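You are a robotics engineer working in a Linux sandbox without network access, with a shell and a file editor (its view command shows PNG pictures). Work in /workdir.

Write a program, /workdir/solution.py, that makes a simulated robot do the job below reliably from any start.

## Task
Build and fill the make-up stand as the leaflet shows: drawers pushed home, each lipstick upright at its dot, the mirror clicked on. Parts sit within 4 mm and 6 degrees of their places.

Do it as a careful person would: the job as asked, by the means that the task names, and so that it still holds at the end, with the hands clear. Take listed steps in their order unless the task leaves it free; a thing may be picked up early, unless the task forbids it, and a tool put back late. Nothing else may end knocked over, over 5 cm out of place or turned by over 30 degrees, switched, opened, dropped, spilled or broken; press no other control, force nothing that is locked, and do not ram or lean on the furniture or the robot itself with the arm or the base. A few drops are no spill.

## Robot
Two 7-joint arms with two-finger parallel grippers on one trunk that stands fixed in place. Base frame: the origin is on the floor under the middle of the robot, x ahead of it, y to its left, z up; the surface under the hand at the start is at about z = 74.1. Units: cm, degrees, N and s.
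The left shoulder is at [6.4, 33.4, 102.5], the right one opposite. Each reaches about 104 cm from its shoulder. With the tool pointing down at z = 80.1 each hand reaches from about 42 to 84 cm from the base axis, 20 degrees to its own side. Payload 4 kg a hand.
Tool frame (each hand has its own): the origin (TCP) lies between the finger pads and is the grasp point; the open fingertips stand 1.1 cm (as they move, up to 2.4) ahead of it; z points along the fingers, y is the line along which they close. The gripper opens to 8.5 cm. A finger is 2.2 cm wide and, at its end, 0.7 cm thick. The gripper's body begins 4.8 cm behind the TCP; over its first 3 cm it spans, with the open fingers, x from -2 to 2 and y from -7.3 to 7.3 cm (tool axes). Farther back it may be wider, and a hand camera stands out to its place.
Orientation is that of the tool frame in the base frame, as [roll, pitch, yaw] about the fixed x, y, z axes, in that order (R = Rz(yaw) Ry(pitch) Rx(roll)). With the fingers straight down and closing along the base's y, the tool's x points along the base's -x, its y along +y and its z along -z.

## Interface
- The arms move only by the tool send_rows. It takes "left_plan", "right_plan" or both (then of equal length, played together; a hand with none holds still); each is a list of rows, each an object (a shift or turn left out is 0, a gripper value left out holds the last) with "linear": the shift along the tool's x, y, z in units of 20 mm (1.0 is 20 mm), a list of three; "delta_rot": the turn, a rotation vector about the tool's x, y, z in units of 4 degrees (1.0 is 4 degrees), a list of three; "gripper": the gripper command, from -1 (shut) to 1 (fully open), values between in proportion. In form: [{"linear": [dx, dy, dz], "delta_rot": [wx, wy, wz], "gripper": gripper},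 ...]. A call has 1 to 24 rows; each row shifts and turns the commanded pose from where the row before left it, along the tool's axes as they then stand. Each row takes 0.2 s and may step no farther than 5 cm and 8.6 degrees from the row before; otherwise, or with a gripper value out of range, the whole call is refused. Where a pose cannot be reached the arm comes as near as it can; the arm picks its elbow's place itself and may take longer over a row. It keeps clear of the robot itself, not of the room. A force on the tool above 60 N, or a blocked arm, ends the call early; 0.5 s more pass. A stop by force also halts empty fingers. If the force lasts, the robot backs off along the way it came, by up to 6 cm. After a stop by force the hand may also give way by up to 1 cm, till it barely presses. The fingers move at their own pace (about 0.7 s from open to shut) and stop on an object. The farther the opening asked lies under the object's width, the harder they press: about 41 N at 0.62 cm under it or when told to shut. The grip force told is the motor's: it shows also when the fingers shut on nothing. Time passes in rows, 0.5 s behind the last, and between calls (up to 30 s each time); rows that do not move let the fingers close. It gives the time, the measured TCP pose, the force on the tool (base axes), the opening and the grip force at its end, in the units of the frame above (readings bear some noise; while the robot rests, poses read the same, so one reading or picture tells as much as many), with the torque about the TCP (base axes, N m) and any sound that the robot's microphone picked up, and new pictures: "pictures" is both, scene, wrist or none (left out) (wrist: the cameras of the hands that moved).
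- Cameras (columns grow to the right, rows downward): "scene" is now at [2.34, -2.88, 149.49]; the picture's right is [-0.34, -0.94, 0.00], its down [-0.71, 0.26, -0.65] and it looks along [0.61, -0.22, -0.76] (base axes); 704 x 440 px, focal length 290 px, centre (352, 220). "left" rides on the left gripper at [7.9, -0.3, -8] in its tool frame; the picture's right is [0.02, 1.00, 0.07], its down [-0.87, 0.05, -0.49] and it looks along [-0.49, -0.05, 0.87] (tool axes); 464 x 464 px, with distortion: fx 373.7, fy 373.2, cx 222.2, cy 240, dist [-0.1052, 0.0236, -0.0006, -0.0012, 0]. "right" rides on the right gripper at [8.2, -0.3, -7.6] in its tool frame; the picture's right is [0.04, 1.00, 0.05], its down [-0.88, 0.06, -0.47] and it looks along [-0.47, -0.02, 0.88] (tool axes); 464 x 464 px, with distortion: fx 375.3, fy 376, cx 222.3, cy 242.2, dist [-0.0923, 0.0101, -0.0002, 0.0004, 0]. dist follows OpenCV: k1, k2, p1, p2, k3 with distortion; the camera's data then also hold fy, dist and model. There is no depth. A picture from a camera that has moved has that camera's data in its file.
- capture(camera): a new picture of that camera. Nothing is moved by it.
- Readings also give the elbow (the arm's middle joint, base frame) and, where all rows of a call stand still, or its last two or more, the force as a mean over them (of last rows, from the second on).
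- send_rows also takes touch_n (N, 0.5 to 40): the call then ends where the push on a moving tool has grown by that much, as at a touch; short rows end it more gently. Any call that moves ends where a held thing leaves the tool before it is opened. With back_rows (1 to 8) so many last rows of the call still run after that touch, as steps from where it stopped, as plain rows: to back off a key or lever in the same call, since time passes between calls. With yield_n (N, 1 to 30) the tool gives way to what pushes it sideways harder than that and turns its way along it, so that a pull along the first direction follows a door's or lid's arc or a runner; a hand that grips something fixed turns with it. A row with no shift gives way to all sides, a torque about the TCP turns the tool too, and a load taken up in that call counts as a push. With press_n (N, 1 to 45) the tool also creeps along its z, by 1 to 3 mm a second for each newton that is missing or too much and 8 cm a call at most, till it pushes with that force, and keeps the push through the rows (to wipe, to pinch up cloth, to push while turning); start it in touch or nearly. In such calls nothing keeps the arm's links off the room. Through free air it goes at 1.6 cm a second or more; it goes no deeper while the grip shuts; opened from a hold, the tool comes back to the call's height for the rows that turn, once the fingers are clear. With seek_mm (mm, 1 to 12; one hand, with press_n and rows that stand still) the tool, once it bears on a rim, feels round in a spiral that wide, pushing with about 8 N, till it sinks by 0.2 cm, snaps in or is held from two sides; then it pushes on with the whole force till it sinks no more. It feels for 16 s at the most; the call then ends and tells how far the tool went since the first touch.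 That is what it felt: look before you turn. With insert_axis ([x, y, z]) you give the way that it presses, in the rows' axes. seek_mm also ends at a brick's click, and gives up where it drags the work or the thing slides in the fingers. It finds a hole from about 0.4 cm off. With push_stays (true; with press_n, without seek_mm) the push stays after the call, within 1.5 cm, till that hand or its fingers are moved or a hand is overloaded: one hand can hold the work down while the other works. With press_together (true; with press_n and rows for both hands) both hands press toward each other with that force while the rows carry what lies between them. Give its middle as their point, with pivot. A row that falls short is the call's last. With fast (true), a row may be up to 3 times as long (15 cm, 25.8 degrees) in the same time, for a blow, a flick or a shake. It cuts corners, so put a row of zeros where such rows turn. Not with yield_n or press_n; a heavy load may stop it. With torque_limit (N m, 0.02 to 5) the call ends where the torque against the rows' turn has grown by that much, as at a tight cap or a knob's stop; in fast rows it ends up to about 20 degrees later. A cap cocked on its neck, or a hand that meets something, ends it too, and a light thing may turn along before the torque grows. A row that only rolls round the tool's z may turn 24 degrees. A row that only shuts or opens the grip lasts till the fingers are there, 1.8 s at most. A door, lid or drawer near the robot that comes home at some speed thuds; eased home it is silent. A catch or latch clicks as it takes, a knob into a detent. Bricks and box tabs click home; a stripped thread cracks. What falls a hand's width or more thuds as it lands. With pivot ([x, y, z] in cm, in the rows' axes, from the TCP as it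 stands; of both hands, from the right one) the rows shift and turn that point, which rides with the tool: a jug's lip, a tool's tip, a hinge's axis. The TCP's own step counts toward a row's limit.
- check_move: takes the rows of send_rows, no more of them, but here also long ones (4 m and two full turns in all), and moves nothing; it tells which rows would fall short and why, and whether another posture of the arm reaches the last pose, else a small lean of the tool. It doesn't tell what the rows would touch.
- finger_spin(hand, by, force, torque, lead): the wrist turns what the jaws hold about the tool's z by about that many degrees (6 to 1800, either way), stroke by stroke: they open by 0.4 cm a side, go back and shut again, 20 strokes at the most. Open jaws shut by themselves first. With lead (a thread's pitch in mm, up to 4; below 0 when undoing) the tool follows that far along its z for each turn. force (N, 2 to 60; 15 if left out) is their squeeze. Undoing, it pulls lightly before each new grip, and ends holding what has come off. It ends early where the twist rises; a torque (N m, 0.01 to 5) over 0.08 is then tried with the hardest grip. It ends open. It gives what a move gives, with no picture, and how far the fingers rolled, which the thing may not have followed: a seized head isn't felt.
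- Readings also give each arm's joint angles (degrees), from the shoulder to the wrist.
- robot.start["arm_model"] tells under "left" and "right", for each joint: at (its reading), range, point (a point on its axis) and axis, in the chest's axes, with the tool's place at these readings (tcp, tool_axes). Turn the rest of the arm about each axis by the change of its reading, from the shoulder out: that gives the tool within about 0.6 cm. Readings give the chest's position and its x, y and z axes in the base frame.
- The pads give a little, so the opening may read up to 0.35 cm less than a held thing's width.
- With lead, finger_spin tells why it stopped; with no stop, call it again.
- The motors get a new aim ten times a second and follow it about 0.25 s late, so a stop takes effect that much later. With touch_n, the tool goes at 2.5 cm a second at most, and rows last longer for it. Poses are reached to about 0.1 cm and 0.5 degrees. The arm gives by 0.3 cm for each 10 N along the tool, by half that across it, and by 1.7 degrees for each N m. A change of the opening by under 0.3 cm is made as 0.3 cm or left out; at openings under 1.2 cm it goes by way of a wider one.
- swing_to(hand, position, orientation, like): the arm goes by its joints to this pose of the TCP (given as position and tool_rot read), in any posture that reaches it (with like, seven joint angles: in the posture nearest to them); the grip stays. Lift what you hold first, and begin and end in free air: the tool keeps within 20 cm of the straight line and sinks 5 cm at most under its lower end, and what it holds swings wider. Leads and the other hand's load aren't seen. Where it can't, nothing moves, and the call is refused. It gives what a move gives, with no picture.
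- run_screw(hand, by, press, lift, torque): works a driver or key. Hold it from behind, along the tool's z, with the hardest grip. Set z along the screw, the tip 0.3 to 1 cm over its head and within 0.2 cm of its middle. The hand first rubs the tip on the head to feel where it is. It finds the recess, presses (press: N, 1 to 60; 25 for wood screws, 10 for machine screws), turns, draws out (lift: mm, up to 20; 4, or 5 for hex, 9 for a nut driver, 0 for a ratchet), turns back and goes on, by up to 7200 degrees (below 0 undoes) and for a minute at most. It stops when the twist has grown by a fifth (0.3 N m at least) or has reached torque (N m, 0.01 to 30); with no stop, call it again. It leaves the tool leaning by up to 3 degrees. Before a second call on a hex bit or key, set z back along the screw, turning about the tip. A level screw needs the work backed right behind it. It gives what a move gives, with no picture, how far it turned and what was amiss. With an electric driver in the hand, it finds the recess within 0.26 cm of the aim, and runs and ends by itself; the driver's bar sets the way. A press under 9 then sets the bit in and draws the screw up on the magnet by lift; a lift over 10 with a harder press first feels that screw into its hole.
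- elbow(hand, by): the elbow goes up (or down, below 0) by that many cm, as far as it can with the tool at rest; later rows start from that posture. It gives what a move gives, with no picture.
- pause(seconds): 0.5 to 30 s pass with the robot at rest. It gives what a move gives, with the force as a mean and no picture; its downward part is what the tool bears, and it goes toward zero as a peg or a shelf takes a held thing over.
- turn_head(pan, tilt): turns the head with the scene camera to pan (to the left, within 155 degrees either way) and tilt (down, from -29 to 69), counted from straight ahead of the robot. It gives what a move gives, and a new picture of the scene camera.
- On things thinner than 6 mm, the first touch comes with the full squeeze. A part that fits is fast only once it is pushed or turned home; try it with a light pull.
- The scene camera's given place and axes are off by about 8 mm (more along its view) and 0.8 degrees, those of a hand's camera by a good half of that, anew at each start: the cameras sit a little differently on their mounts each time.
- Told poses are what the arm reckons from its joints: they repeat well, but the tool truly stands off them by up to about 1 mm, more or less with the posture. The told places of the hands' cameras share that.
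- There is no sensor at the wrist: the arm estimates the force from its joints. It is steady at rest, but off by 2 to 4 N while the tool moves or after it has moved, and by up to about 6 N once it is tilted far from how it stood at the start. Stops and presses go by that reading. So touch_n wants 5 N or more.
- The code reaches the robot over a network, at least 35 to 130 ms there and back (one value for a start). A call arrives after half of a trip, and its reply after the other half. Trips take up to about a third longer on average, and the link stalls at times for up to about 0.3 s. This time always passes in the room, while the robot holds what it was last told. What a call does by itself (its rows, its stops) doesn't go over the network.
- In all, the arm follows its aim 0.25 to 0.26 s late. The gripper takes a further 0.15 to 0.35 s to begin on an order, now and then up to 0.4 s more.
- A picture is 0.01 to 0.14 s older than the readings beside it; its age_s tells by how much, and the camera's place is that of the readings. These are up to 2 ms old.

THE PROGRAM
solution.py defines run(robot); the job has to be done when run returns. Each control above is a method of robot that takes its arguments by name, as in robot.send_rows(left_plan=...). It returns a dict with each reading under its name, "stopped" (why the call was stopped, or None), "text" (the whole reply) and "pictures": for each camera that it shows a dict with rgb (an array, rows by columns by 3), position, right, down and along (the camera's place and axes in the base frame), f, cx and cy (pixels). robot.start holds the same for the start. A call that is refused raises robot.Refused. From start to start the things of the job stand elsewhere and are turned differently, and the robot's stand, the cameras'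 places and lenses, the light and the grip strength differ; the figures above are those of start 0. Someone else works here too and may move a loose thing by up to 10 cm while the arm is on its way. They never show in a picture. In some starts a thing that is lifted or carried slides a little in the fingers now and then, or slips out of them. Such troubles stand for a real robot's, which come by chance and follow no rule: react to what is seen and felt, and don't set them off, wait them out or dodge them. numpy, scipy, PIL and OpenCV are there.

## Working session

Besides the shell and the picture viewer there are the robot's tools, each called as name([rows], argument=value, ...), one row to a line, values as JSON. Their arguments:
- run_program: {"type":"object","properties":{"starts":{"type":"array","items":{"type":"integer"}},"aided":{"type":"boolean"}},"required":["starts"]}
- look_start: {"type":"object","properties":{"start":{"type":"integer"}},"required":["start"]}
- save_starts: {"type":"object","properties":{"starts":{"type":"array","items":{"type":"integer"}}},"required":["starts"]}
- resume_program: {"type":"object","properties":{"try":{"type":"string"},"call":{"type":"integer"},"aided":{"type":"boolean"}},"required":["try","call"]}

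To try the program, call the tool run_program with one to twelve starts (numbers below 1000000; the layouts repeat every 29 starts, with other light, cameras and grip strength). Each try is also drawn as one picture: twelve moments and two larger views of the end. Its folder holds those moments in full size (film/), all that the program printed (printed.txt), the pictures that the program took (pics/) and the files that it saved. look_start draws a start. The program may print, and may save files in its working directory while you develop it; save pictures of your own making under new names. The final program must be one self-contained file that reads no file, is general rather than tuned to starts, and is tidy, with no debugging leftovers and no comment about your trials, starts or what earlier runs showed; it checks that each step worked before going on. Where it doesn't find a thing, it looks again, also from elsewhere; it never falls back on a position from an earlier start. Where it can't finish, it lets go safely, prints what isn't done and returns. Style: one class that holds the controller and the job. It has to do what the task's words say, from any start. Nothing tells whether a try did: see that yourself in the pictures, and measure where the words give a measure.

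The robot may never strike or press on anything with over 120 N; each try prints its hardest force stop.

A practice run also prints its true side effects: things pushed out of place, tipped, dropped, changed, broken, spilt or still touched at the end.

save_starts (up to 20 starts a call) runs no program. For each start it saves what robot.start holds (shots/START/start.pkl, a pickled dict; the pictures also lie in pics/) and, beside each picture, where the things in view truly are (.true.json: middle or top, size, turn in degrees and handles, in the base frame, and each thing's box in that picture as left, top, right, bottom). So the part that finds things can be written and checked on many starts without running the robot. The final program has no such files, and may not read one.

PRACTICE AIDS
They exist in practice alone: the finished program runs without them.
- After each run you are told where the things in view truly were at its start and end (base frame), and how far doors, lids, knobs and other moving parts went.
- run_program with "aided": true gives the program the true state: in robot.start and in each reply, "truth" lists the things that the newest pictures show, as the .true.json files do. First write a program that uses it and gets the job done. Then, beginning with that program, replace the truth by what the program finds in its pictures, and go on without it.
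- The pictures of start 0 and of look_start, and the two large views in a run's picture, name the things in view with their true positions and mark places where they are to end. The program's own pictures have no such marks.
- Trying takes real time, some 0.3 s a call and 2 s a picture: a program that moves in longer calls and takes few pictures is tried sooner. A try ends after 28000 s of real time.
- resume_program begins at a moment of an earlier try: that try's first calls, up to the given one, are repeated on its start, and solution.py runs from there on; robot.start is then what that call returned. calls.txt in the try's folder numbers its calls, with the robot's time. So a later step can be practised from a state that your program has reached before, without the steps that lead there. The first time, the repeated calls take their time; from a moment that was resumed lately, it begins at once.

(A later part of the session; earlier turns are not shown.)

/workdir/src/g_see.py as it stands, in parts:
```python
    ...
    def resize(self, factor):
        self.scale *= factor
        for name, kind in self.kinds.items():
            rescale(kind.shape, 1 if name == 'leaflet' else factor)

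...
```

```bash
cd /workdir && cat src/j_put.py src/h_hold.py
```

```text
    # ------------------------------------------------------------ taking and putting

    def approach(self, part, hold):
        """Brings a hand before a part and takes a close look; tells whether the part lies about as the hold supposes."""
        def poise():
            self.set_opening(hand, hold.opening)
            self.travel(hand, goal @ shift(z=-STAND_OFF), [goal, shift(z=8) @ goal])
            return [self.picture(hand)]

        def from_all_sides():
            from_aside = self.look_round(apply(before, part.shape.centre), 25 + part.shape.radius, 3)
            return poise() + from_aside

        hand, before = hold.hand, part.pose
        goal, upward = self.where(part) @ hold.turned @ hold.grip.frame, abs(self.where(part)[2, :3])
        spread = np.r_[.25, .25, .25, 2, 2, 2] if part.hand else np.r_[.2 - .16 * upward, .3 + 2 * upward]
        views = poise()
        if part.name == 'post' and not part.hand and upward[2] > .9:  # from afar, it doesn't show how it is turned
            self.best_guess(views, part, [before @ turn(Z, wrapped(angle, 90)) for angle in range(0, 90, 9)], spread)
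        elif part.shape.radius > 6 and not part.sunk and not excluding([part], self.loose()):  # shifted lengthwise, it looks alike
            guesses = [before] + [before @ pose(axis * way) for axis in np.eye(3)[upward < .1] for way in np.arange(-10.5, 11)]
            self.best_guess(views, part, guesses, spread)
            if apart(before, part.pose)[0] > .8:
                views = from_all_sides()
                self.best_guess(views, part, guesses, spread)
        elif part.sunk and support(sightings(views, [part], self.things))[1] < 15:  # a brush's head may hide its handle
            views = from_all_sides()
        if self.measure(views, [part], [spread])[0] < SURE - .1 * (self.kinds[part.name].symmetry > 2):
            part.pose = before
            raise RuntimeError(f'the {part.name} is not where it was')
        distance, angle = apart(before, part.pose)
        return distance < .8 and angle < 8

    def grasp(self, part, hold):
        """Closes a hand on the part that it has approached."""
        hand, frame = hold.hand, hold.grip.frame
        part.pose = part.pose @ hold.turned
        goal = self.where(part) @ frame
        lead = self.steer(hand, goal @ shift(z=-4.2), 2 * Z, (hold.opening - hold.grip.width) / 7)
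        if self.move(hand, goal @ lead, touch_n=9) and apart(self.tool(hand), goal)[0] > .5:
            self.move(hand, goal @ shift(z=-STAND_OFF))
            raise RuntimeError(f'the fingers met something on their way to the {part.name}')
        if hold.grip.width > 5:  # a lying panel offers only its edges, so the fingers feel their way down beside them
            self.set_opening(hand, hold.grip.width + .5)
            self.move(hand, goal @ lead @ shift(z=.6), step=.08, touch_n=5)
        self.set_opening(hand, 0)
        if abs(self.opening(hand) + .1 - hold.grip.width) > .35 or self.opening(hand) < .06:
            self.let_go(hand, hold.opening)
            raise RuntimeError(f'the fingers did not close on the {part.name}')
        sliding = difference(frame, inverse(self.where(part)) @ self.tool(hand)) * [1, 0, 1, 0, 1, 0]
        part.pose, part.hand, part.grip = inverse(nudged(frame, sliding)), hand, hold.grip

    def lift(self, part):
        """Lifts a grasped part. In a hole it is twisted to and fro on its way up, so that its holder doesn't come along.
        At full stretch the arm may be too weak for it; then it is drawn nearer until it rises."""
        hand, start, foot = part.hand, self.aims[part.hand], pose(self.where(part)[:3, 3])
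        twists = [foot @ shift(z=rise) @ turn(Z, 4 * np.sin(21 * rise)) @ inverse(foot) @ start
                  for rise in np.arange(0, 1.15 * part.sunk + .01, .05)]
        top, nearer = shift(z=part.sunk + 3) @ start, pose(1.5 * unit((shoulder(hand) - start[:3, 3]) * [1, 1, 0]))
        self.play({hand: twists + straight([twists[-1], top], .5)}, touch_n=40)
        part.sunk = 0.
        for _ in range(8):
            if self.tool(hand)[2, 3] < top[2, 3] - .6 and self.room(hand, nearer @ top, self.obstacles()) > .5:
                top = nearer @ top
                self.move(hand, top, step=.5, touch_n=40)
        log_drop(self, part)  #D
        self.check_held(part)

    def fetch(self, plan):
        """Gets a part into the hand that is to put it down."""
        part, hand = plan.part, plan.take.hand
        if not part.hand:
            self.grasp(part, plan.take)
            self.lift(part)
        if part.hand != plan.put.hand:
            self.check_sag(part)
            self.travel(hand, plan.meeting.offered @ inverse(part.pose))
            self.measure_in_hand(self.both_views(hand, part), part)
            self.approach(part, plan.meeting)
            self.grasp(part, plan.meeting)
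            self.let_go(hand, plan.take.grip.width + 1.2)
            self.check_held(part)
        self.check_sag(part)
        if hand != part.hand:
            self.park(hand)

    def check_sag(self, part):
        if part.name in ('deck', 'drawer'):
            self.measure_in_hand([self.picture(part.hand)], part)

    def measure_in_hand(self, views, part, measure=None):
        """Measures a held part, which may have slid down between the pads, and tells whether it was made out.
        If that is in doubt, it may have swung there, or have been moved before the fingers closed."""
        measure = measure or (lambda: self.measure(views, [part], [self.in_hand_spread(part)]))
        before, gripped, pivot = part.pose, inverse(part.grip.frame), pose(part.grip.point * self.scale)
        down = unit(self.tool(part.hand)[2, :3] * [-1, 0, -1])
        slid = [pose(way * down) @ gripped for way in np.arange(0, 4.1, .8)]
        swung = [before @ pivot @ turn(part.grip.closing, angle) @ inverse(pivot) for angle in range(-35, 36, 7)]
        moved = [pose(way * np.cross(down, Y)) @ gripped for way in np.arange(-8, 8.1, .8) if abs(way) < part.shape.high[:2].max()]
        trials = [(SURE, before)]
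        for guesses in (slid, swung + moved):
            if trials[-1][0] < SURE + .1:
                self.best_guess(views, part, [before] + guesses, self.in_hand_spread(part))
                trials.append((measure()[0], part.pose))
        share, part.pose = max(trials, key=first_of)
        return share > SURE

    def check_held(self, part):
        if self.opening(part.hand) < .06:
            raise RuntimeError(f'the {part.name} has slipped out of the fingers')

    def let_go(self, hand, opening):
        self.set_opening(hand, opening)
        for part in self.held(hand):
            part.pose, part.hand = self.where(part), None
        self.move(hand, self.aims[hand] @ shift(z=-STAND_OFF), step=1.2)

    def steer(self, hand, goal, tip, tolerance=.05):
        """Moves to a pose and takes out the arm's lag until a point on the tool is in place; returns the aim's lead."""
        start, lead = self.aims[hand], pose()
        for _ in range(4):
            if self.move(hand, goal @ lead, step=.7, touch_n=20):
                self.move(hand, start)
                raise RuntimeError(f'the {hand} hand met something')
            miss = difference(self.tool(hand), goal)
            if norm((apply(goal, tip) - apply(self.tool(hand), tip)) * [1, 1, .5]) < tolerance and norm(miss[3:]) < 7 * tolerance:
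                break
            lead = nudged(lead, .7 * miss)
        return lead

    def lower(self, part, end, depth, force=14):
        """Lowers a held part into a seat of that depth; returns how far it stops short."""
        hand, goal = part.hand, end @ inverse(part.pose)
        lead = self.steer(hand, shift(z=depth + .3) @ goal, part.pose[:3, 3])
        self.move(hand, shift(z=-.06) @ goal @ lead, step=.22, touch_n=force)
        return self.where(part)[2, 3] - end[2, 3]

    def in_hand_spread(self, part, doubt=1):
        """How far a part may have slid and turned between the pads."""
        closing = part.grip.closing
        return np.r_[.06 + .35 * doubt * (1 - closing), .6 + 3 * doubt * closing]

    def sight(self, part, doubt):
        """Measures a held part against the stand, and the mirror also against its post; tells whether it was made out."""
        self.check_held(part)
        items, spreads, views = [part], [self.in_hand_spread(part, doubt)], self.both_views(part.hand, part, (99, 99, 3.5))
        if part.name == 'mirror':
            items, spreads = items + [part.place.host.part], spreads + [[.08, .08, .05, 1, 1, 1.5]]
        return self.measure_in_hand(views, part, lambda: self.measure_at_stand(views, items, spreads, doubt))

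    def insert(self, part, put):
        """Lowers a held part into its seat in the stand. One that has swung in the fingers is righted and measured anew first."""
        def poise():
            goal = seat_of(part.place) @ put.turned @ inverse(part.pose)
            self.travel(hand, hover @ goal, [goal, goal @ shift(z=-STAND_OFF)])

        hand, depth = part.hand, self.kinds[part.name].depth * self.scale
        above = depth + HOVER + .09 * part.shape.high[:2].max()
        hover = pose(above * Z + .9 * (part.name == 'back panel') * self.base.pose[:3, 1])
        poise()
        for doubt in (1, 2, 3, 2, 1):
            before = part.pose
            if not self.sight(part, doubt):
                continue
            if apart(before, part.pose)[1] > 3.5:
                gap = self.clearance(part.shape, [self.where(part)], self.obstacles(), 1)
                log('SWUNG', part.name, difference(before, part.pose), gap)  #D
                poise()
                if gap < .3:
                    raise RuntimeError(f'the {part.name} may have brushed the stand')
                continue
            end = seat_of(part.place) @ put.turned
            if self.lower(part, end, depth) > .3:
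                self.play({hand: [self.aims[hand]] * 2}, press_n=12, seek_mm=4, insert_axis=(-self.aims[hand][2, :3]).tolist())
            self.check_held(part)
            short = self.where(part)[2, 3] - end[2, 3]
            log('short', part.name, short)  #D
            if short < .3 and (depth > TAB * self.scale or not self.sight(part, 1) or self.seated(part)):
                return
            self.move(hand, shift(z=above - short) @ self.aims[hand], step=.8)
            self.aims[hand] = self.tool(hand)
        raise RuntimeError(f'the {part.name} does not go in')

    def clicked(self):
        return 'snap' in self.heard or 'click' in self.heard

    def click_on(self, mirror):
        """Presses the held mirror straight down on its pin, harder and harder, until it is heard to click."""
        hand, start, pressed = mirror.hand, self.tool(mirror.hand), np.zeros(3)
        while not self.clicked() and self.state[hand + '_wrist_force'][2] < 45 and pressed[2] > -7:
            step = (start - self.tool(hand))[:3, 3] * [1, 1, 0] - .35 * Z
            self.move(hand, pose(step) @ self.aims[hand], step=.2)
            pressed += step
        log('press', difference(seat_of(mirror.place), self.where(mirror)), self.state[hand + '_wrist_force'], self.heard)  #D
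        sunk = start[2, 3] - self.tool(hand)[2, 3]
        self.move(hand, pose((3 * (not self.clicked()) - sunk) * Z - pressed) @ self.aims[hand], step=.4)
        if not self.clicked():
            raise RuntimeError('the mirror does not click')

    def slide_in(self, drawer, put):
        """Rests the rear of a held drawer on the base and leads it into its bay, one corner after the other, and on as far
        as the hand has room."""
        hand, last, rear = drawer.hand, RELEASES[put.place], shift(y=drawer.shape.high[1])

        def tool_at(out, aside=0., yaw=0., rise=0.):
            slant = rear @ turn(Z, yaw) @ turn(X, -.8) @ inverse(rear)
            return seat_of(drawer.place) @ shift(aside, -out * self.scale, rise) @ slant @ inverse(drawer.pose)

        self.travel(hand, tool_at(DRAWN_OUT, rise=.6), [tool_at(last)])
        for doubt, side in ((1, 1), (2, -1), (3, 1), (2, -1)):
            if not self.sight(drawer, doubt):
                continue
            self.move(hand, tool_at(ON_LEDGE, rise=.5), step=.5, touch_n=7)
            lead = self.steer(hand, tool_at(ON_LEDGE), (drawer.pose @ rear)[:3, 3], .1)
            entry = (AT_MOUTH + .8, -.3, 5), (AT_MOUTH, -.3, 5), (AT_MOUTH, .3, 5), (AT_MOUTH - .5, .3, 0), (AT_MOUTH - 1, 0, 0)
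            self.move(hand, *[tool_at(out, side * aside, side * yaw) @ lead for out, aside, yaw in entry], step=.25, touch_n=15)
            with contextlib.suppress(RuntimeError):
                if self.sight(drawer, 3) and self.misplacement(drawer)[1] > (.4 - AT_MOUTH) * self.scale:
                    self.move(hand, tool_at(last) @ lead, step=.5, touch_n=10)
                    log('slid', difference(seat_of(drawer.place), self.where(drawer)))  #D
                    if self.misplacement(drawer)[1] > -RELEASES[-1] - .7:
                        return
            log('CAUGHT', difference(seat_of(drawer.place), self.where(drawer)))  #D
            self.move(hand, tool_at(ON_LEDGE) @ lead, tool_at(DRAWN_OUT, rise=.6), step=.5, touch_n=15)
        raise RuntimeError('the drawer does not go in')

    def plan_push(self, drawer):
        """The hand and the pose of its shut fingers, in the drawer's frame, with which to push on the knob."""
        points, options = self.obstacles([drawer]), []
        ends = np.array([seat_of(drawer.place), drawer.pose @ shift(y=-1.5), drawer.pose @ shift(0, -1.5, 4)])
        for push in self.pushes:
            free = self.clearance(hand_shape(0.), ends @ push.frame, points, 1.5)
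            options += [(2 * self.strain(hand, ends @ push.frame).max() + push.cost + 2.5 / free, hand, push.frame)
                        for hand in SIDES if free > .25]
        cost, hand, frame = min(options, key=first_of, default=(np.inf, None, None))
        if cost == np.inf:
            raise RuntimeError('no hand reaches the knob')
        return hand, frame

    def push_home(self, drawer):
        """Pushes on a drawer's knob with shut fingers until the drawer meets the back panel."""
        def poise(*later):
            self.set_opening(hand, 0)
            self.travel(hand, drawer.pose @ shift(0, -1.5, 4) @ frame, later)

        hand, frame = self.plan_push(drawer)
        poise(seat_of(drawer.place) @ frame)
        self.look_over(drawer, hand)
        poise()
        if not self.move(hand, drawer.pose @ shift(y=-1.2) @ frame, touch_n=9):
            home = seat_of(drawer.place)
            self.move(hand, home @ shift(y=.12) @ frame, step=.35, touch_n=7)
            drawer.pose = home @ shift(y=min(difference(home, self.tool(hand) @ inverse(frame))[1], 0))
            self.move(hand, drawer.pose @ shift(y=-1.5) @ frame, step=.7)
        self.move(hand, shift(z=6) @ self.aims[hand])
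        self.look_over(drawer, hand)
        if not self.seated(drawer):
            raise RuntimeError('the drawer is not home')

    def look_over(self, part, hand):
        """Measures a part that has been let go in the stand."""
        views = self.both_views(hand, part, (99, -5 if part.name == 'drawer' else 99, 99))
        if self.measure_at_stand(views, [part], [IN_STAND])[0] < SURE:
            raise RuntimeError(f'the {part.name} is not in its place')
        log('PLACED', part.name, self.misplacement(part))  #D

    def misplacement(self, part):
        """The step from where a part's middle belongs to where it is."""
        seat, middle = seat_of(part.place), pose(part.shape.centre)
        nearest = min(self.where(part) @ self.kinds[part.name].turns, key=lambda frame: apart(frame, seat)[1])
        return self.spread(part, difference(seat @ middle, nearest @ middle))

    def seated(self, part):
        step = self.misplacement(part)
        return norm(np.r_[step[:2], max(step[2], 0)]) < .36 and step[2] > -.6 and norm(step[3:]) < 5

    # ------------------------------------------------------------ measuring

    def measure(self, views, items, spreads, riders=()):
        """Fits things to close views, as the first view's arm reckons, and returns the support of each.
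        The riders are fixed to the last thing, and help to place it if it is the base."""
        carrier = items[-1]
        seats = [inverse(carrier.pose) @ rider.pose for rider in riders]

        def edges_of(item):
            for rider, seat in zip(riders, seats):
                rider.pose = carrier.pose @ seat
            helpers = sightings(views, riders if item is self.base else (), self.things)
            return sightings(views, [item], self.things) + [riding(seen, item) for seen in helpers]

        free = [(item, self.spread(item, spread), item.pose) for item, spread in zip(items, spreads)]
        for item, spread, _ in free:
            search(edges_of(item), item, spread, lambda seen: leverage(seen, placed(seen.subject, seen.view)))
        errors = [(view.error, ARM_ERROR, pose()) for view in views[1:]]
        for tolerances in ((3, 2, 1.5), (1.2, 1, .8, .8)):
            adjust(sum(map(edges_of, items), []), free + errors, tolerances)
        shares = [support(edges_of(item))[0] for item in items]
        log('measure', *[w for (i, _, p), s in zip(free, shares) for w in (i.name, s, difference(p, i.pose))], *[difference(pose(), v.error.pose) for v in views[1:]])  #D
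        log_fit(self, items[0].name.split()[0], views, items)  #D
        return shares

    def best_guess(self, views, item, guesses, spread):
        """Puts a thing at the guess that the views bear out best; the first has the benefit of the doubt."""
        trials, others = [], excluding(self.things, [item])
        for guess in guesses:
            item.pose = guess
            if not trials or not self.overlaps(item, others):
                result = fit(item, views, self.spread(item, spread), others)
                trials.append((result.support * result.amount / (result.amount + 8) + .04 * (not trials), item.pose))
        item.pose = max(trials, key=lambda trial: trial[0])[1]

    def landmark(self):
        """The part by which the whole stand is placed: the deck once it is on, else the base."""
        return [part for part in self.stand if part.name in ('base', 'deck')][-1]

    def measure_at_stand(self, views, items, spreads, doubt=1):
        """Measures things together with the stand, and returns the support of each."""
        landmark, before = self.landmark(), [part.pose for part in self.stand + items]
        riders, spread = excluding(self.stand, items + [landmark]), [.2 * doubt, .2 * doubt, .05, .1, .1, .8 * doubt]
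        *shares, share = self.measure(views, items + [landmark], spreads + [spread], riders)
        if share < SURE - .05:
            for part, frame in zip(self.stand + items, before):
                part.pose = frame
            raise RuntimeError('the stand is not where it was')
        for panel in riders if landmark is self.base and self.plan and not self.plan.failures else ():
            result = fit(Record(**vars(panel)), views, [.05, .05, .05, 1, 1, .5], excluding(self.things, [panel]))
            if result.support < .33 and result.amount > 20:
                raise RuntimeError(f'the {panel.name} may have left its slot')
        return shares

    def shift_stand(self, change):
        for part in self.stand:
            part.pose = change @ part.pose

    def both_views(self, hand, part, up_to=(99, 99, 99)):
        """A picture of a part, up to these limits, by the hand that works on it, and one from the side by the other hand."""
        tool = self.tool(hand)
        points = apply(self.where(part), spread_out(part.shape.skin[(part.shape.skin < up_to).all(1)], 60))
        own_ray = unit(points.mean(0) - (tool @ self.mounts[hand].told)[:3, 3])
        across = (self.where(part) if part.name == 'drawer' else tool)[:3, 1]

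        def dislike(rays):
            return 14 * (1 - abs(rays @ across)) + 20 * (rays @ own_ray) ** 2

        views = [self.picture(hand)] + self.look_at(points, 20 + part.shape.radius, dislike, [OTHER[hand]])
        if not self.held(hand) and support(sightings(views, [part], self.things))[1] < 4 * part.shape.radius:
            log('SECOND LOOK', support(sightings(views, [part], self.things))[1])  #D
            views += self.look_at(points, 20 + part.shape.radius, lambda rays: 0, [hand])
        return views
```

```bash
cd /workdir && cat > fs.py <<'E'
import sys
from PIL import Image
run=sys.argv[1]; sc=float(sys.argv[2]); fs=sys.argv[3:]
import glob
ims=[]
for f in fs:
    g=glob.glob(f'runs/{run}/fit_{int(f):04d}_*.jpg') if f.isdigit() else glob.glob(f'runs/{run}/{f}')
    for x in sorted(g):
        i=Image.open(x).convert('RGB'); ims.append(i.resize((int(i.size[0]*sc),int(i.size[1]*sc)),Image.LANCZOS))
rows=[];cur=[];w=0
for i in ims:
    if w+i.size[0]>1900 and cur: rows.append(cur);cur=[];w=0
    cur.append(i);w+=i.size[0]
rows.append(cur)
S=Image.new('RGB',(max(sum(i.size[0] for i in r) for r in rows),sum(max(i.size[1] for i in r) for r in rows)))
y=0
for r in rows:
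    x=0
    for i in r: S.paste(i,(x,y));x+=i.size[0]
    y+=max(i.size[1] for i in r)
S.save('v/a.jpg',quality=88);print(S.size)
E
python fs.py 045_start58 .5 178 183 187 238
```

```text
(1856, 928)
```

View /workdir/v/a.jpg

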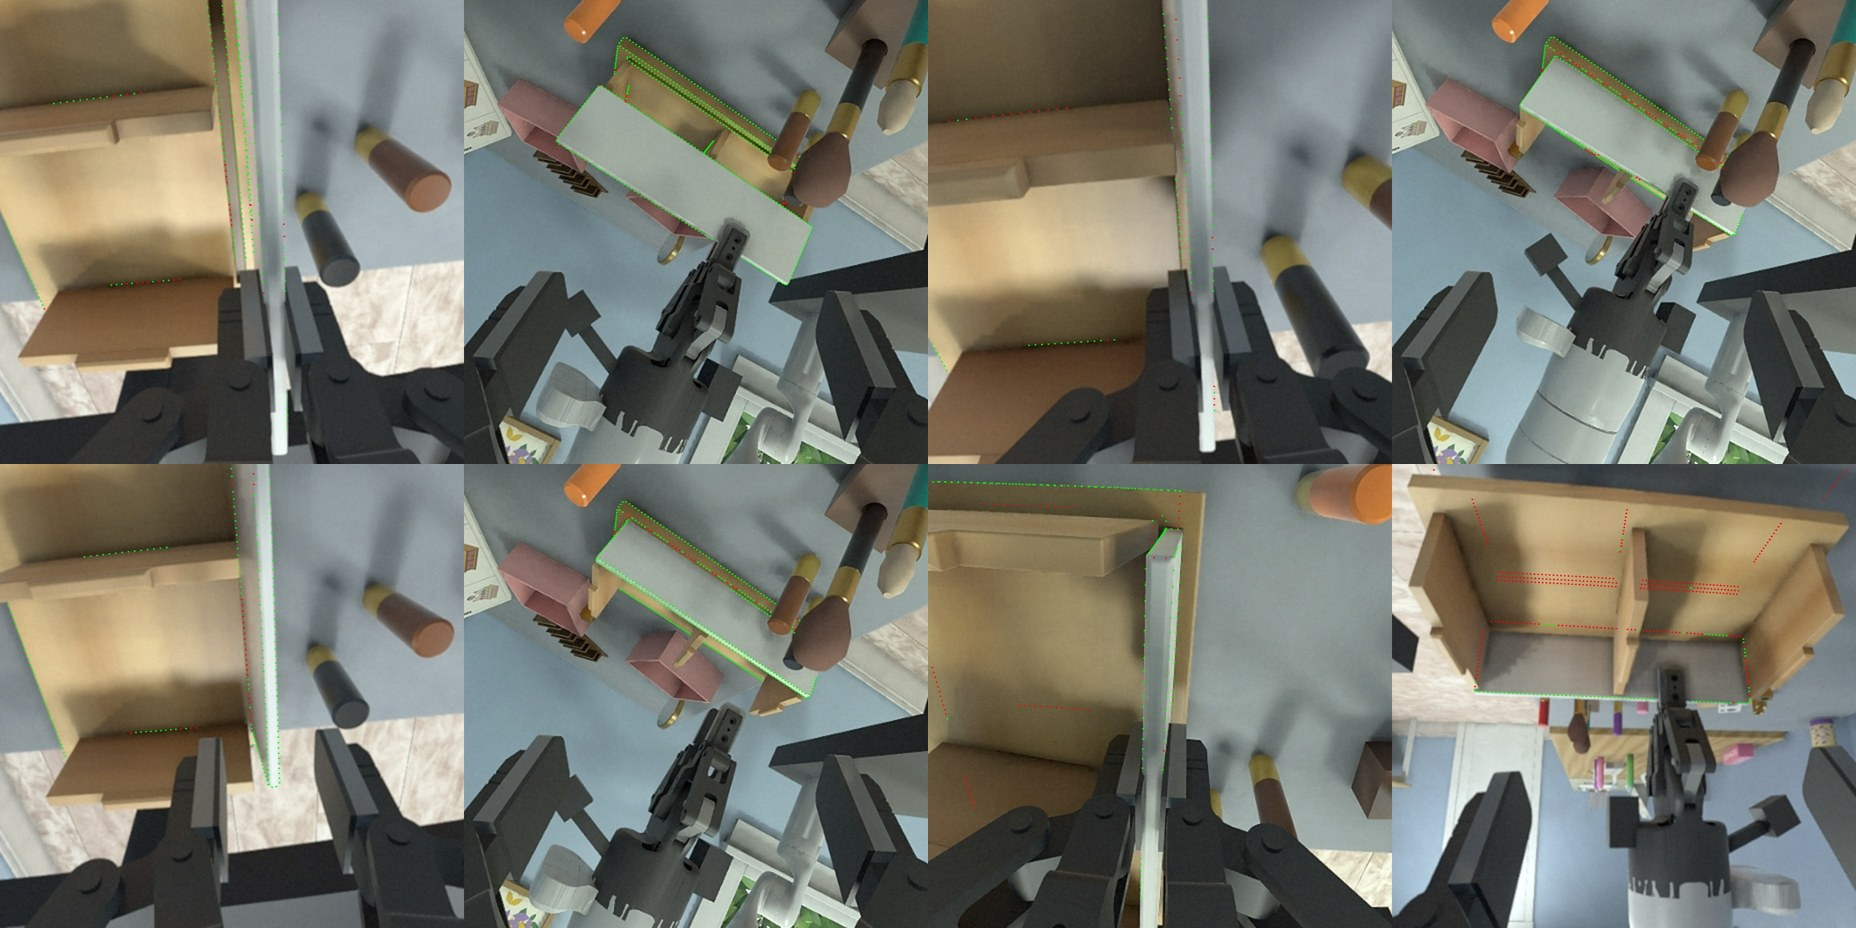

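```bash
cd /workdir && cat src/m_job.py
```

```text
    # ------------------------------------------------------------ the job

    def loose(self, name=None):
        return [item for item in excluding(self.things, self.stand) if name in (None, item.name) and not item.hand]

    def lay_out_places(self):
        """The places of all parts, each with its step in the leaflet and its pose on the part that carries it."""
        def add(step, name, host, *seat):
            seat = pose(np.array(seat) * self.scale)
            self.places.append(Record(step=step, name=name, host=host, seat=seat, on_base=host.on_base @ seat, part=None))
            return self.places[-1]

        base = Record(part=self.base, on_base=pose())
        for x in SLOTS:
            add(2, 'upright', base, x, SLOT_Y, BASE_TOP - TAB)
        add(3, 'back panel', base, 0, GROOVE_Y, BASE_TOP - TAB)
        deck = add(4, 'deck', base, 0, SLOT_Y, BASE_TOP + STOREY)
        for x in BAYS:
            add(5, 'drawer', base, x, DRAWER_Y, BASE_TOP)
        for shade, x in zip(SHADES, HOLES):
            add(6, shade + ' lipstick', deck, x, HOLE_Y, HOLE_FLOOR)
        for name, xs in CUPS.items():
            for x in xs:
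                add(7, name, deck, x, CUP_Y, DECK_TOP)
        add(9, 'mirror', add(8, 'post', deck, 0, CUP_Y, DECK_TOP), 0, 0, POST_TOP)

    def open_places(self):
        return [place for place in self.places if not place.part]

    def plan_delivery(self, places, parts):
        """The cheapest plan to fill one of the places with one of the parts, or None."""
        best = None
        for planner, place, part in itertools.product((self.plan_carry, self.plan_handover), places, parts):
            limit = best.cost if best else np.inf
            if part.name != place.name or planner == self.plan_handover and limit < HANDOVER + 8:
                continue
            seat, points = seat_of(place), self.obstacles(self.stand + [part])
            ends, way_in, extra = [seat], [shift(z=rise) @ seat for rise in (.1, 2, 4)], lambda hold: 0.
            if place.name == 'drawer':
                ends = [seat @ shift(y=-out * self.scale) for out in RELEASES]
                way_in = [seat @ shift(0, y - DRAWN_OUT * self.scale, z) for y, z in ((0, .15), (3, .15), (12, .15), (0, 4))]

                def extra(hold):
                    cost = 2 * hold.place + self.strain(hold.hand, (way_in[0] @ hold.grip.frame)[None])[0]
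                    return cost + self.fit_hand(part, way_in[0], hold.grip, points)[0] if cost < np.inf else cost

            plan = self.clearance(part.shape, way_in, points, 1) > .5 and planner(part, ends, extra, limit)
            if plan:
                best, part.place = plan, place
        return best

    def plan_step(self):
        """A plan to fill one of the places that come next in the leaflet, or else to make room for that.
        What has fallen on the stand goes first."""
        step = min(place.step for place in self.open_places())
        places = [place for place in self.open_places() if place.step == step]
        floor_plan = [(item, points) for item, points in self.floor_plan() if item]
        strays = self.in_the_way(floor_plan, [self.base.pose], FOOTPRINT, .1)
        plan = self.plan_delivery(places, strays) or self.plan_delivery(places, self.loose())
        if plan:
            log_plan(plan, plan.part, 'CHOSEN')  #D
            return plan
        wanted = KDTree(np.vstack([points for item, points in floor_plan if item.name == places[0].name]))
        in_front = self.in_the_way(floor_plan, [self.base.pose] * (places[0].name == 'drawer'), FORECOURT, 1.)
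        neighbours = [item for item, points in floor_plan if 0 < wanted.query(points)[0].min() < 4]
        blockers = list(filter(self.movable, strays + in_front)) or list(filter(self.movable, neighbours))
        blockers = blockers or [item for item in self.loose(places[0].name) if not item.stays]
        if not blockers:
            raise RuntimeError(f'no hand can bring the {places[0].name} to its place')
        return self.plan_aside(min(blockers, key=lambda item: item.shape.radius))

    def read_dots(self):
        """Gives each hole in the holder to the lipstick whose colour its dot has."""
        deck, places = self.landmark(), [place for place in self.places if place.name.endswith('lipstick')]
        dots = np.array([(x, DOT_Y, HOLDER_TOP) for x in HOLES]) * self.scale
        middles, spreads = np.array([COLOURS[shade] for shade in SHADES]).transpose(1, 0, 2)
        views = self.look_round(apply(deck.pose, dots.mean(0)), 30, 2)
        self.measure_at_stand(views, [], [])
        misfit = np.zeros((len(dots), len(SHADES)))
        for view in views:
            points = apply(deck.pose, dots)
            found = sample(tones(view), project(view, camera_of(view), points))
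            misfit += visible(view, points, self.things)[:, None] * norm((found[:, None] - middles) / spreads, axis=2)
        if not misfit.all():
            raise RuntimeError('the dots are not all in sight')
        for place, shade in zip(places, linear_sum_assignment(misfit)[1]):
            place.name = SHADES[shade] + ' lipstick'
        log('DOTS', [place.name[:4] for place in places], np.diag(misfit), (misfit + 99 * np.eye(6)).min(1))  #D
        self.dots_read = True

    def carry_out(self, plan):
        part, hand = plan.part, plan.put.hand
        self.fetch(plan)
        if not part.place:
            return self.set_down(part, plan.put)
        self.heard = ''
        (self.slide_in if part.name == 'drawer' else self.insert)(part, plan.put)
        if part.name == 'mirror':
            self.click_on(part)
        self.let_go(hand, plan.put.opening)
        if part.name != 'drawer':
            self.look_over(part, hand)
            if not self.seated(part):
                raise RuntimeError(f'the {part.name} does not sit right')
        return self.put_in(part)

    def put_in(self, part):
        self.stand.append(part)
        part.place.part = part

    def open_drawers(self):
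        return [part for part in self.stand if part.name == 'drawer' and not self.seated(part)]

    def advance(self):
        """Does the next piece of the work."""
        if not any(map(self.held, SIDES)):
            self.plan = None
            if self.open_drawers():
                return self.push_home(self.open_drawers()[0])
            if self.landmark() is not self.base and not self.dots_read:
                return self.read_dots()
            self.way = (self.way or self.plan_stand()) if self.stand[-1].name == 'upright' else None
            rest = (self.way or [])[1:]
            blockers = list(filter(self.movable, self.in_the_way(self.floor_plan(), rest, FOOTPRINT, 1.3)))
            hold = rest and not blockers and self.plan_drag()
            if hold:
                return self.drag(hold)
            self.plan = self.plan_aside(blockers[0]) if blockers else self.plan_step()
            if not self.approach(self.plan.part, self.plan.take):
                return None
        elif self.plan.part.place and self.plan.part.name != 'drawer':
            part, put = self.plan.part, self.plan.put
            self.plan.put = self.best_hold(part, self.holds(part, put.hand, [seat_of(part.place)], put.grip), self.obstacles()) or put
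        return self.carry_out(self.plan)

    # ------------------------------------------------------------ mishaps

    def still_there(self, item, views):
        """Whether a thing is about where it was, if need be by a closer look; brings its pose up to date."""
        before, upward = item.pose, abs(item.pose[2, :3])
        spread = self.spread(item, np.r_[.25 - .15 * upward, 1 + upward])
        result = fit(item, views, spread, self.things)
        log('still', item.name, result.support, result.amount, difference(before, item.pose))  #D
        if result.support > SURE + .1 and result.amount > 15:
            return True
        item.pose = before
        views = self.look_round(apply(before, item.shape.centre), 22 + item.shape.radius, 2)
        if self.measure(views, [item], [spread])[0] > SURE:
            return True
        item.pose = before
        return support(sightings(views, [item], self.things))[1] < 15

    def take_out(self, item):
        """Notes that a thing has no place in the stand."""
        self.stand = excluding(self.stand, [item])
        for place in self.places:
            place.part = None if place.part is item else place.part

    def lose(self, item):
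        item.pose, item.hand = self.where(item), None
        self.take_out(item)
        self.things = excluding(self.things, [item])
        self.lost.append(item)

    def inspect_stand(self, views):
        """Checks that the stand is where it was, and that each part on top or in front sits in its place."""
        landmark = self.landmark()
        before, parts = landmark.pose, list(itertools.takewhile(lambda part: part is not landmark, self.stand[::-1]))
        close = self.look_round(before[:3, 3] + 3 * Z, 36, 4)
        views += close
        after = landmark.pose if self.still_there(landmark, close) else None
        if after is None:
            known, self.things = self.things, excluding(self.things, self.stand)
            try:
                after = self.find(landmark.name, views, before[:3, 3], [(shift(z=before[2, 3] - self.height), 0.)], .28).pose
            finally:
                self.things = known
        landmark.pose = before
        self.shift_stand(after @ inverse(before))
        self.measure_at_stand(close, [], [])
        covered = any(deck.pose[2, 3] > self.height + STOREY for deck in self.loose('deck'))
        for part in () if covered else parts:
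            if not self.still_there(part, close):
                self.lose(part)
            elif not self.seated(part) and part.name not in ('drawer', 'mirror'):
                log('UNSEATED', part.name, self.misplacement(part))  #D
                self.take_out(part)

    def find_again(self, item, views):
        """Finds a thing that has gone from where it was, be it standing, leaning, lying or fallen into its seat."""
        kind, near = self.kinds[item.name], np.r_[apply(item.pose, item.shape.centre)[:2], self.height + 2]
        close = self.look_round(near, 32, 3)
        views += close
        if self.awaited(item) and apart(item.pose, seat_of(item.place))[0] < 13:
            outs = range(13 if item.name == 'drawer' else 1)
            self.best_guess(close, item, [seat_of(item.place) @ shift(y=-out) for out in outs], 2 * IN_STAND)
            if self.measure(close, [item], [IN_STAND])[0] > SURE + .05:
                return self.things.append(item)
        stances = [(kind.stance, kind.sunk)] + [(resting(kind.shape, fall), 0.) for fall in kind.falls]
        perches = [(shift(z=z * self.scale) @ stance, 0.) for stance, _ in stances if abs(stance[2, :2]).max() > .99 for z in LEDGES]
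        found = self.find(item.name, views, near, stances, perches=perches, height_doubt=.4, tilt_doubt=6)
        found.pose[2, 3] += max(self.height - apply(found.pose, kind.shape.corners)[..., 2].min(), 0)
        log('REFOUND', found.name, found.pose)  #D
        log_fit(self, 'refound', views[-3:], [found])  #D

    def awaited(self, item):
        """Whether the place that a thing was last meant for is ready and free."""
        return item.place and item.place.host.part and not item.place.part

    def take_stock(self):
        """Looks at the whole table again after a mishap, and finds what has fallen or has been moved."""
        for item in self.held('left') + self.held('right'):
            if self.opening(item.hand) < .06:
                self.lose(item)
            elif item.name != 'drawer' and self.room(item.hand, self.aims[item.hand], self.obstacles()) < .2:  # still in a seat
                self.move(item.hand, shift(z=4) @ self.aims[item.hand], step=.4, touch_n=20)
        self.park_both()
        views = self.sweep()
        self.inspect_stand(views)
        for item in self.loose():
            if item.name != 'leaflet' and not self.still_there(item, views):
                self.lose(item)
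        while self.lost:
            self.find_again(self.lost[0], views)
            self.lost.pop(0)
        for item in filter(self.awaited, self.loose()):
            in_bay = item.name == 'drawer' and (abs(self.misplacement(item)) < [1, 12.5, 1, 12, 5, 8]).all()
            if in_bay or self.seated(item) and (item.name != 'mirror' or self.clicked()):
                self.put_in(item)
        if self.way and len(self.way) > 1:
            self.way = None
        for item in self.held('left') + self.held('right'):
            if self.plan.failures > 2 or item.place and item.place.step > self.open_places()[0].step:
                self.lay_down(item)

    def lay_down(self, item):
        """Puts a held thing on a free spot of the table, standing or else lying."""
        for fall in self.rests(item):
            spots, costs = self.free_spots(item, fall)
            put = self.best_hold(item, self.holds(item, item.hand, spots, item.grip), self.obstacles(),
                                 extra=lambda hold: costs[hold.place])
            if put:
                return self.set_down(item, put)
        raise RuntimeError(f'the {item.name} cannot be put down')

    def withdraw(self):
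        """Lets go of what the hands hold, at worst where it first bears on something, and takes the arms out of the way."""
        for hand in SIDES:
            for item in self.held(hand):
                with contextlib.suppress(*self.troubles):
                    self.lay_down(item)
            with contextlib.suppress(*self.troubles):
                if self.held(hand):
                    self.move(hand, shift(z=self.height + 3 - self.aims[hand][2, 3]) @ self.aims[hand], step=.5, touch_n=7)
                    self.let_go(hand, self.opening(hand) + 2)
        with contextlib.suppress(*self.troubles):
            self.park_both()

    def work(self):
        """Goes on with the job from wherever it stands."""
        if not self.stand:
            self.survey()
            self.size_grips()
            self.stand = [self.base]
            self.lay_out_places()
        for _ in range(3 * len(self.places)):
            if self.open_places() or self.open_drawers():
                log_point(self, len(self.stand))  #D
                self.advance()
        log_point(self, 'end')  #D
        self.plan = None
        self.inspect_stand([])
        log('FINAL', *[w for part in self.stand[1:] for w in (part.name[:4], round(norm(self.misplacement(part)[:3]), 2), round(norm(self.misplacement(part)[3:])))])  #D
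        if self.open_places() or self.open_drawers():
            raise RuntimeError('a part is not in its place')

    def run(self):
        checked, mishaps = False, []  # for each mishap, how many parts were in place
        while not checked and mishaps.count(len(self.stand)) < ATTEMPTS and len(mishaps) < 5 * ATTEMPTS:
            try:
                if mishaps and self.stand:
                    self.take_stock()
                self.work()
                checked = True
            except self.troubles as trouble:
                print(f'Mishap: {trouble}.')
                log('MISHAP', trouble, '>'.join(f.name for f in traceback.extract_tb(trouble.__traceback__)[1:])); log_point(self, 'mishap')  #D
                mishaps.append(len(self.stand))
                if self.plan:
                    self.plan.take.grip.cost += 4
                    self.plan.failures += 1
        self.withdraw()
        undone = [item.name for item in self.open_drawers() + self.open_places()] if self.stand else ['the whole stand']
        undone = undone[:1] + [f'{len(undone) - 1} more'] * (len(undone) > 1)  #D
        print('The stand is built and filled.' if checked else f'Not done: {", ".join(undone) or "the last check"}.')
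```

```bash
cd /workdir && grep -h "PLACED back" runs/03[5-9]*/log.txt runs/04*/log.txt | cut -d' ' -f6- | tr '\n' ' ' | fold -w 220; echo; grep -h "short back" runs/03[5-9]*/log.txt runs/04*/log.txt | awk '{printf "%s ", $NF}'; echo; cat src/c_parts.py
```

```text
[0.09 -0.04 -0.03 -0.45 -0.1 -0.12] [-0.03 -0.11 -0.03 -2.06 -0.04 -0.03] [-0.04 -0.03 -0.05 -0.24 -0.06 0.28] [0.1 -0.07 0.01 -0.13 0.05 0.1] [-0.06 -0.03 -0.07 0.42 0.06 0.01] [-0.12 0.01 -0.02 -0.54 0 0.1] [-0.06 0.01
 -0.06 0.8 -0.04 -0.09] [-0.02 0.01 -0.03 0.27 -0.07 0.02] [0.02 -0.02 -0.05 0 -0.11 -0.08] [-0.04 0.01 -0.04 -0.37 0.07 -0.08] [-0.03 -0.02 -0.01 -0.04 0.1 -0.07] [-0.07 -0.06 -0.03 -1.74 -0.21 -0.35] [-0.13 -0.01 -0.01
 -0.2 -0.11 0.09] [-0.02 -0.04 0 -0.24 -0.03 -0.4] [0.18 -0.06 -0.21 -1.86 0.11 -0.12] [0.06 0.01 -0.06 0.2 -0.07 0.07] [0.25 -0.05 -0.27 -1.59 0.04 -0.1] [0 -0.08 -0.01 -1.6 0.09 -0.12] [0.08 -0.1 0 -1.68 0 0.12] [0.02 
-0.1 0.02 -1.23 0.06 0.14] [0.02 -0.05 0 0.72 -0.02 -0.16] [-0.11 -0.04 -0.02 0.18 0.11 0.13] [-0.01 0.09 -0.05 1.82 -0.02 0.24] [-0.04 0.01 -0.02 0.06 -0.13 0.15] [0.04 0.02 -0.12 0.83 -0.1 0.01] [0.12 0 -0.3 0.01 -0.29
 0.14] [0.01 -0.01 -0.11 -0.02 -0.09 0.05] [0.03 -0.03 -0.05 -0.19 0.12 0.02] [0.08 -0.07 0.01 -1.03 0.1 0.18] [0 -0.06 -0.06 -1 0.14 0.12] [0.03 -0.05 0.02 1.39 -0.41 -0.34] [0.05 0 0 -0.63 0.03 0.11] [0 -0.02 -0.01 -0.
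04 0.22 0.08] [-0.01 0 -0.01 -0.52 0.19 -0.28] [0.01 0.09 -0.03 0.69 -0.19 0.26] [0.06 -0.09 0.02 -0.09 -0.17 -0.3] [0 -0.02 -0.03 -0.11 -0.08 0.01] [0.04 -0.07 0.01 0.03 0.07 -0.34] [0.01 0.01 -0.03 0.31 -0.02 -0.01] [0
.06 -0.01 -0.06 0.58 0.14 -0.12] [-0.01 -0.08 -0.07 -0.68 0.25 -0.22] [0.08 0.3 -0.14 -5.95 0.07 -0.25] [-0.17 -0.13 -0.09 -2.6 0.15 -0.01] [-0.03 0.02 -0.05 0.15 -0.03 0.03] 
-0.31 0.01 -0.03 0.02 0.58 0.25 -0.18 0.04 -0.28 -0.05 0.02 -0.03 -0.05 0.01 -0.01 0.18 0.02 0.07 -0.06 0.06 0.10 -0.02 0.24 0.03 -0.03 0.02 0.03 -0.06 0.00 0.03 -0.01 0.01 0.01 0.07 -0.23 0.04 -0.00 0.02 0.13 -0.02 0.04 0.03 0.04 0.00 0.22 0.00 0.21 0.05 0.04 


# ---------------------------------------------------------------- the parts
# Each part's frame lies at the middle of its foot, as the part sits in the stand: x along the stand, y to its rear.
# The sizes are nominal; the kit's true scale is measured in the pictures.

SLOTS = (-11.8, 0., 11.8)
HOLES = (-9., -5.4, -1.8, 1.8, 5.4, 9.)
CUPS = {'powder brush': (-10., 10.), 'shadow brush': (-5.6, 5.6)}
BAYS = (-5.9, 5.9)
FOOTPRINT = np.array([(-13.2, 13.2), (-7.5, 7.5)])
FORECOURT = np.array([(-11.3, 11.3), (-21.6, -7.5)])  # where the drawers are led in
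ROUND = 24  # the number of ways round in which a round part is tried
DEEP_GRIP = 2.7  # how low an upright is held to slide the base by it
PANELS = ('upright', 'back panel')
SHADES = ('ruby', 'rose', 'coral', 'plum', 'cocoa', 'onyx')
SLOT_Y, GROOVE_Y, DRAWER_Y, HOLE_Y, DOT_Y, CUP_Y = .1, 6.55, .2, .1, -1.68, 5.2
BASE_TOP, TAB, STOREY, DECK_TOP, HOLE_FLOOR, HOLDER_TOP, CUP_TOP, POST_TOP, PIN = 1.4, .8, 5.8, .9, 1.3, 2.9, 3.7, 7., 1.25


def base_items():
    items = box(13.2, 7.5, (.22, BASE_TOP), 'wood') + box(12.4, 6.7, (0, .22), '', False)
    return items + rim(0, GROOVE_Y, BASE_TOP, 12.05, .335) + sum((rim(x, SLOT_Y, BASE_TOP, .44, 2.55) for x in SLOTS), [])


def upright_items():
    items = [item for item in box(.4, 6, (TAB, TAB + STOREY), 'wood') if item[0] == 'solid' or abs(item[1][1]) > 2.5]
    return items + [item for item in box(.38, 2.48, (.05, 7.3), 'wood')
                    if item[0] == 'solid' or not TAB < item[1][2] < TAB + STOREY]


def deck_items():
    items = box(13.2, (-6.6, 7.4), (0, DECK_TOP), 'wood') + box(10.8, (-2.4, 1.8), (DECK_TOP, HOLDER_TOP), 'white')
    items += box(1.18, (CUP_Y - 1.18, CUP_Y + 1.18), (DECK_TOP, CUP_TOP), 'brass') + rim(0, CUP_Y, CUP_TOP, .64, .64)
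    for x in SLOTS[::2]:
        items += rim(x, 0, DECK_TOP, .44, 2.55)
    for x in HOLES:
        items += ring((x, HOLE_Y, HOLDER_TOP), 1.) + ring((x, DOT_Y, HOLDER_TOP), .47)
    for x in sum(CUPS.values(), ()):
        items += rod(x, CUP_Y, (DECK_TOP, CUP_TOP), .9, 'brass')
    return items


def drawer_items():
    items = [item for item in box(5.35, 6, (0, 5.45), 'pink') if item[0] == 'edge'] + rim(0, 0, 5.45, 4.96, 5.61)
    for side in (-1, 1):
        items += box((4.96 * side, 5.35 * side), 6, (0, 5.45), 'pink', False)
        items += box(5.35, (5.61 * side, 6 * side), (0, 5.45), 'pink', False)
    return items + box(5.35, 6, (0, .4), 'pink', False) + box(.75, (-7.95, -6), (2.05, 4.1), 'brass')


def lipstick_items(shade):
    items = rod(0, 0, (0, 2.55), .94, 'brass') + rod(0, 0, (2.55, 7.1), .94, shade)
    return items + ring(.05 * Z, .92) + ring(2.55 * Z, .94) + ring(7.08 * Z, .92)


def brush_items(handle, head, heights, radii):
    items = rod(0, 0, (0, 7.5), .6, handle) + rod(0, 0, (7.5, 9.5), .6, 'brass') + ring(.05 * Z, .58) + ring(7.5 * Z, .6)
    for low, high, radius in zip(heights, heights[1:], radii):
        items += rod(0, 0, (low, high), radius, head, False)
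    return items


def mirror_items():
    disc = shift(z=5.65) @ turn(X, 90)
    items = [('solid', disc, np.array([4, 4, .42]), True, 'brass'), ('solid', disc, np.array([3.7, 3.7, .6]), True, '')]
    for radius, y in ((4, -.42), (4, .42), (3.7, -.6), (3.7, .6)):
        items += ring((0, y, 5.65), radius, (X, Z))
    return items + rod(0, 0, (0, 1.7), .86, 'brass') + ring(.05 * Z, .84)


def leaflet_items():
    """The board, with the wooden patches of its two boldest drawings."""
    patches = ((6.1, 18.4), (1.7, 3.5)), ((6.1, 18.4), (5.4, 7.7)), ((-5, -1), (2.4, 4))
    return box(20.9, (0, .2), (0, 29.7), '') + sum((box(xs, (-.06, 0), zs, 'wood', False) for xs, zs in patches), [])


def grips(width, closing, xs, ys, zs, cost=0., leans=range(-60, 61, 10), reach=1.):
    """Ways to hold a part: the fingers close along an axis, lean about it and reach so far past one of the points."""
    return [Record(width=width, closing=closing, point=np.array(point, float), lean=lean, flip=flip, reach=reach,
                   cost=cost + .6 * norm(np.abs(point) - np.abs([xs[0], ys[0], zs[0]])),
                   axes=aligning(Y, closing) @ turn(Y, lean) @ FINGERS_DOWN @ turn(Z, flip))
            for point in itertools.product(xs, ys, zs) for flip in (0, 180) for lean in leans]


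def low_grips(width, closing, xs, ys, zs, height, downs=(-90, 90)):
    """Grips for a fallen part, whose points lie at that height above the table; at the leans in downs the tool points down."""
    return [grip for down in downs for tilt in (0, -15, 15, -30, 30) for slope in [np.radians(abs(tilt))]
            for grip in grips(width, closing, xs, ys, zs, 8 + .15 * abs(tilt) / height, [down + tilt],
                              (.95 * height - .14 - 1.1 * np.sin(slope)) / np.cos(slope))]


def tipped(axis, *angles):
    return [turn(axis, angle) for angle in angles]


PUSHES = grips(0, X, [0], [-13], [3.5], leans=range(-30, 61, 15)) + grips(0, Y, [0], [-13], [3], 2, range(-45, 46, 15))


def all_kinds():
    """Each kind of thing: how many ways round it looks the same, its grips, the depth of its seat, the ways in which it
    may fall, and how high it stands at first and how deep in its holder."""
    def kind(items, symmetry, holds=(), depth=0., falls=tipped(X, 25, 50, 72, 90, 108), stance=pose(), sunk=0.):
        return Record(shape=shape(items), symmetry=symmetry, stance=stance, sunk=sunk, depth=depth, falls=falls,
                      turns=np.array([turn(Z, 360 * i / symmetry) for i in range(symmetry)]),
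                      grips=[grip for grip in holds if symmetry == 1 or grip.closing[2] or not grip.flip])

    raised, cup, leaning = shift(z=.38), CUP_TOP - DECK_TOP, (0, 18, 36, 54, 72, 90)
    upright = (grips(.8, X, [0], [0, -2, 2, -4.6, 4.6], [5.2, 6.2]) + grips(.8, X, [0], [0], [6.95], 4)
               + grips(.8, X, [0], [0], [DEEP_GRIP], 8) + grips(.8, X, [0], [0], [7.7], 30)
               + low_grips(STOREY, Z, [0], [-4.2, 4.2], [TAB + STOREY / 2], .4))
    panel = grips(.6, Y, [-2.5, 2.5, -5, 5, -8, 8], [0], [4.4, 5.5]) + low_grips(6.47, Z, [0, -4, 4, -8, 8], [0], [3.27], .3, [0])
    deck = (grips(4.2, Y, [0, -2.8, 2.8], [-.3], [2.3]) + grips(4.2, Y, [0, -2.8, 2.8], [-.3], [2.7], 4)
            + grips(4.2, Y, [-7, 7], [-.3], [2.3, 2.7], 24) + grips(2.36, X, [0], [CUP_Y], [2.7, 3.1], 14, range(-65, 66, 5)))
    drawer = (grips(.39, Y, [-2.4, 2.4], [-5.8], [4]) + grips(.39, Y, [0], [5.8], [4], 3)
              + grips(.39, X, [-5.15, 5.15], [-3.5], [4], 9) + grips(1.5, X, [0], [-7.4, -7.9], [3.1], 6, range(-30, 211, 15))
              + grips(2.05, Z, [0], [-7.4], [3.08], 9, range(-90, 91, 30)))
    brush = grips(1.2, Y, [0], [0], [7, 6, 8, 4.5]) + low_grips(1.2, Y, [0], [0], [7, 3.5], .6)
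    post = grips(1.2, Y, [0], [0], [5.4]) + low_grips(1.2, Y, [0], [0], [5.4, 2], .6)
    mirror = grips(1.2, Y, [0], [0], [6.7]) + low_grips(1.72, X, [0], [0], [.2], .86)
    lipstick = (grips(1.88, Y, [0], [0], [5.3]) + low_grips(1.88, Y, [0], [0], [5.3, 1.8], .94)
                + grips(1.88, Y, [0], [0], [3.5], 16, (-105, -90, -75, 75, 90, 105), .35))
    return {
        'base': kind(base_items(), 1, falls=()),
        'upright': kind(upright_items(), 2, upright, TAB, tipped(Y, *leaning) + [turn(X, 28) @ turn(Y, 90)], raised, 1.2),
        'back panel': kind(box(12, .3, (.03, 6.5), 'white'), 2, panel, TAB,
                           tipped(X, *leaning) + [turn(Y, 20) @ turn(X, 90)], raised),
        'deck': kind(deck_items(), 1, deck, TAB, ()),
        'drawer': kind(drawer_items(), 1, drawer, falls=tipped(X, -90, -15, 15, 180) + tipped(Y, -90, -15, 15, 90)),
        'powder brush': kind(brush_items('ebony', 'sable', (9.5, 10.6, 12.8, 13.4), (.9, 1.3, .9)),
                             ROUND, brush, cup, stance=raised, sunk=2.3),
        'shadow brush': kind(brush_items('teal', 'cream', (9.5, 11.1, 11.8), (.55, .35)), ROUND, brush, cup, stance=raised, sunk=2.3),
        'post': kind(box(.6, .6, (0, POST_TOP), 'brass') + rod(0, 0, (POST_TOP, POST_TOP + PIN), .29, 'brass'),
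                     4, post, cup, stance=raised, sunk=2.3),
        'mirror': kind(mirror_items(), 2, mirror, PIN, tipped(X, 20, 45, 70, 90, 105), shift(z=.9)),
        'leaflet': kind(leaflet_items(), 1, falls=(), stance=turn(X, -30)),
        **{shade + ' lipstick': kind(lipstick_items(shade), ROUND, lipstick, HOLDER_TOP - HOLE_FLOOR) for shade in SHADES}}


def resting(body, turned):
    """The pose in which a shape, so turned, lies on the floor of its frame."""
    corners = apply(turned, body.corners)
    return shift(*-apply(turned, body.centre)[:2], -corners[..., 2].min()) @ turned


def seat_of(place):
    return place.host.part.pose @ place.seat


def fingertip(opening):
    """How far the fingertips stand ahead of the TCP."""
    return np.sqrt(5.749 ** 2 - (opening / 2 - .57) ** 2) - 3.3


@functools.lru_cache(maxsize=None)
def hand_shape(opening, skin=False):
    gap, tip = opening / 2, fingertip(opening)
    boxes = [(2, 6.3 + gap / 4, (-9.8, -4.75)), ((-5.4, -3), 1.5, (-12.3, -8.2)),
             ((6.4, 9.9), 1.7, (-11.6, -7.6)), ((3, 8), 1.7, (-14, -10.5)), ((3.8, 7.6), 4.7, (-17, -14))]
    items = rod(0, 0, (-14, -8.5), 3.9, '', False) + rod(0, 0, (-36, -14), 4.9, '', False)
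    for side in (-1, 1):
        def span(inner, outer):
            return side * inner, side * min(outer, 7.4)

        boxes += [(1.1, span(gap, gap + .7), (tip - 3.75, tip)), (.8, span(gap + .1, gap + 1.25), (tip - 4.2, tip - .65)),
                  (1.35, span(gap + .1, gap + 3), (tip - 5.8, tip - 4.2)),
                  (1.95, span(gap + .1, gap + 1.4), (tip - 5.8, tip - 4.4)),
                  (1.95, span(.7 * gap + .2, gap + 4.4), (-4.75, tip - 5.6))]
        for x, y in ((1.103, .156), (1.103, .664), (-1.088, .005)):
            items += line((x, side * (gap + y), tip - 3.4), (x, side * (gap + y), tip - .5), step=.2)
        items += line((-.7, side * gap, tip + .01), (.7, side * gap, tip + .01), step=.15)
        for x, z in ((1.06, tip - .272), (1.1, tip - 3.732)):
            items += line((x, side * (gap + .18), z), (x, side * (gap + .6), z), step=.05)
    return shape(items + sum((box(*limits, '', False) for limits in boxes), []), skin)
```

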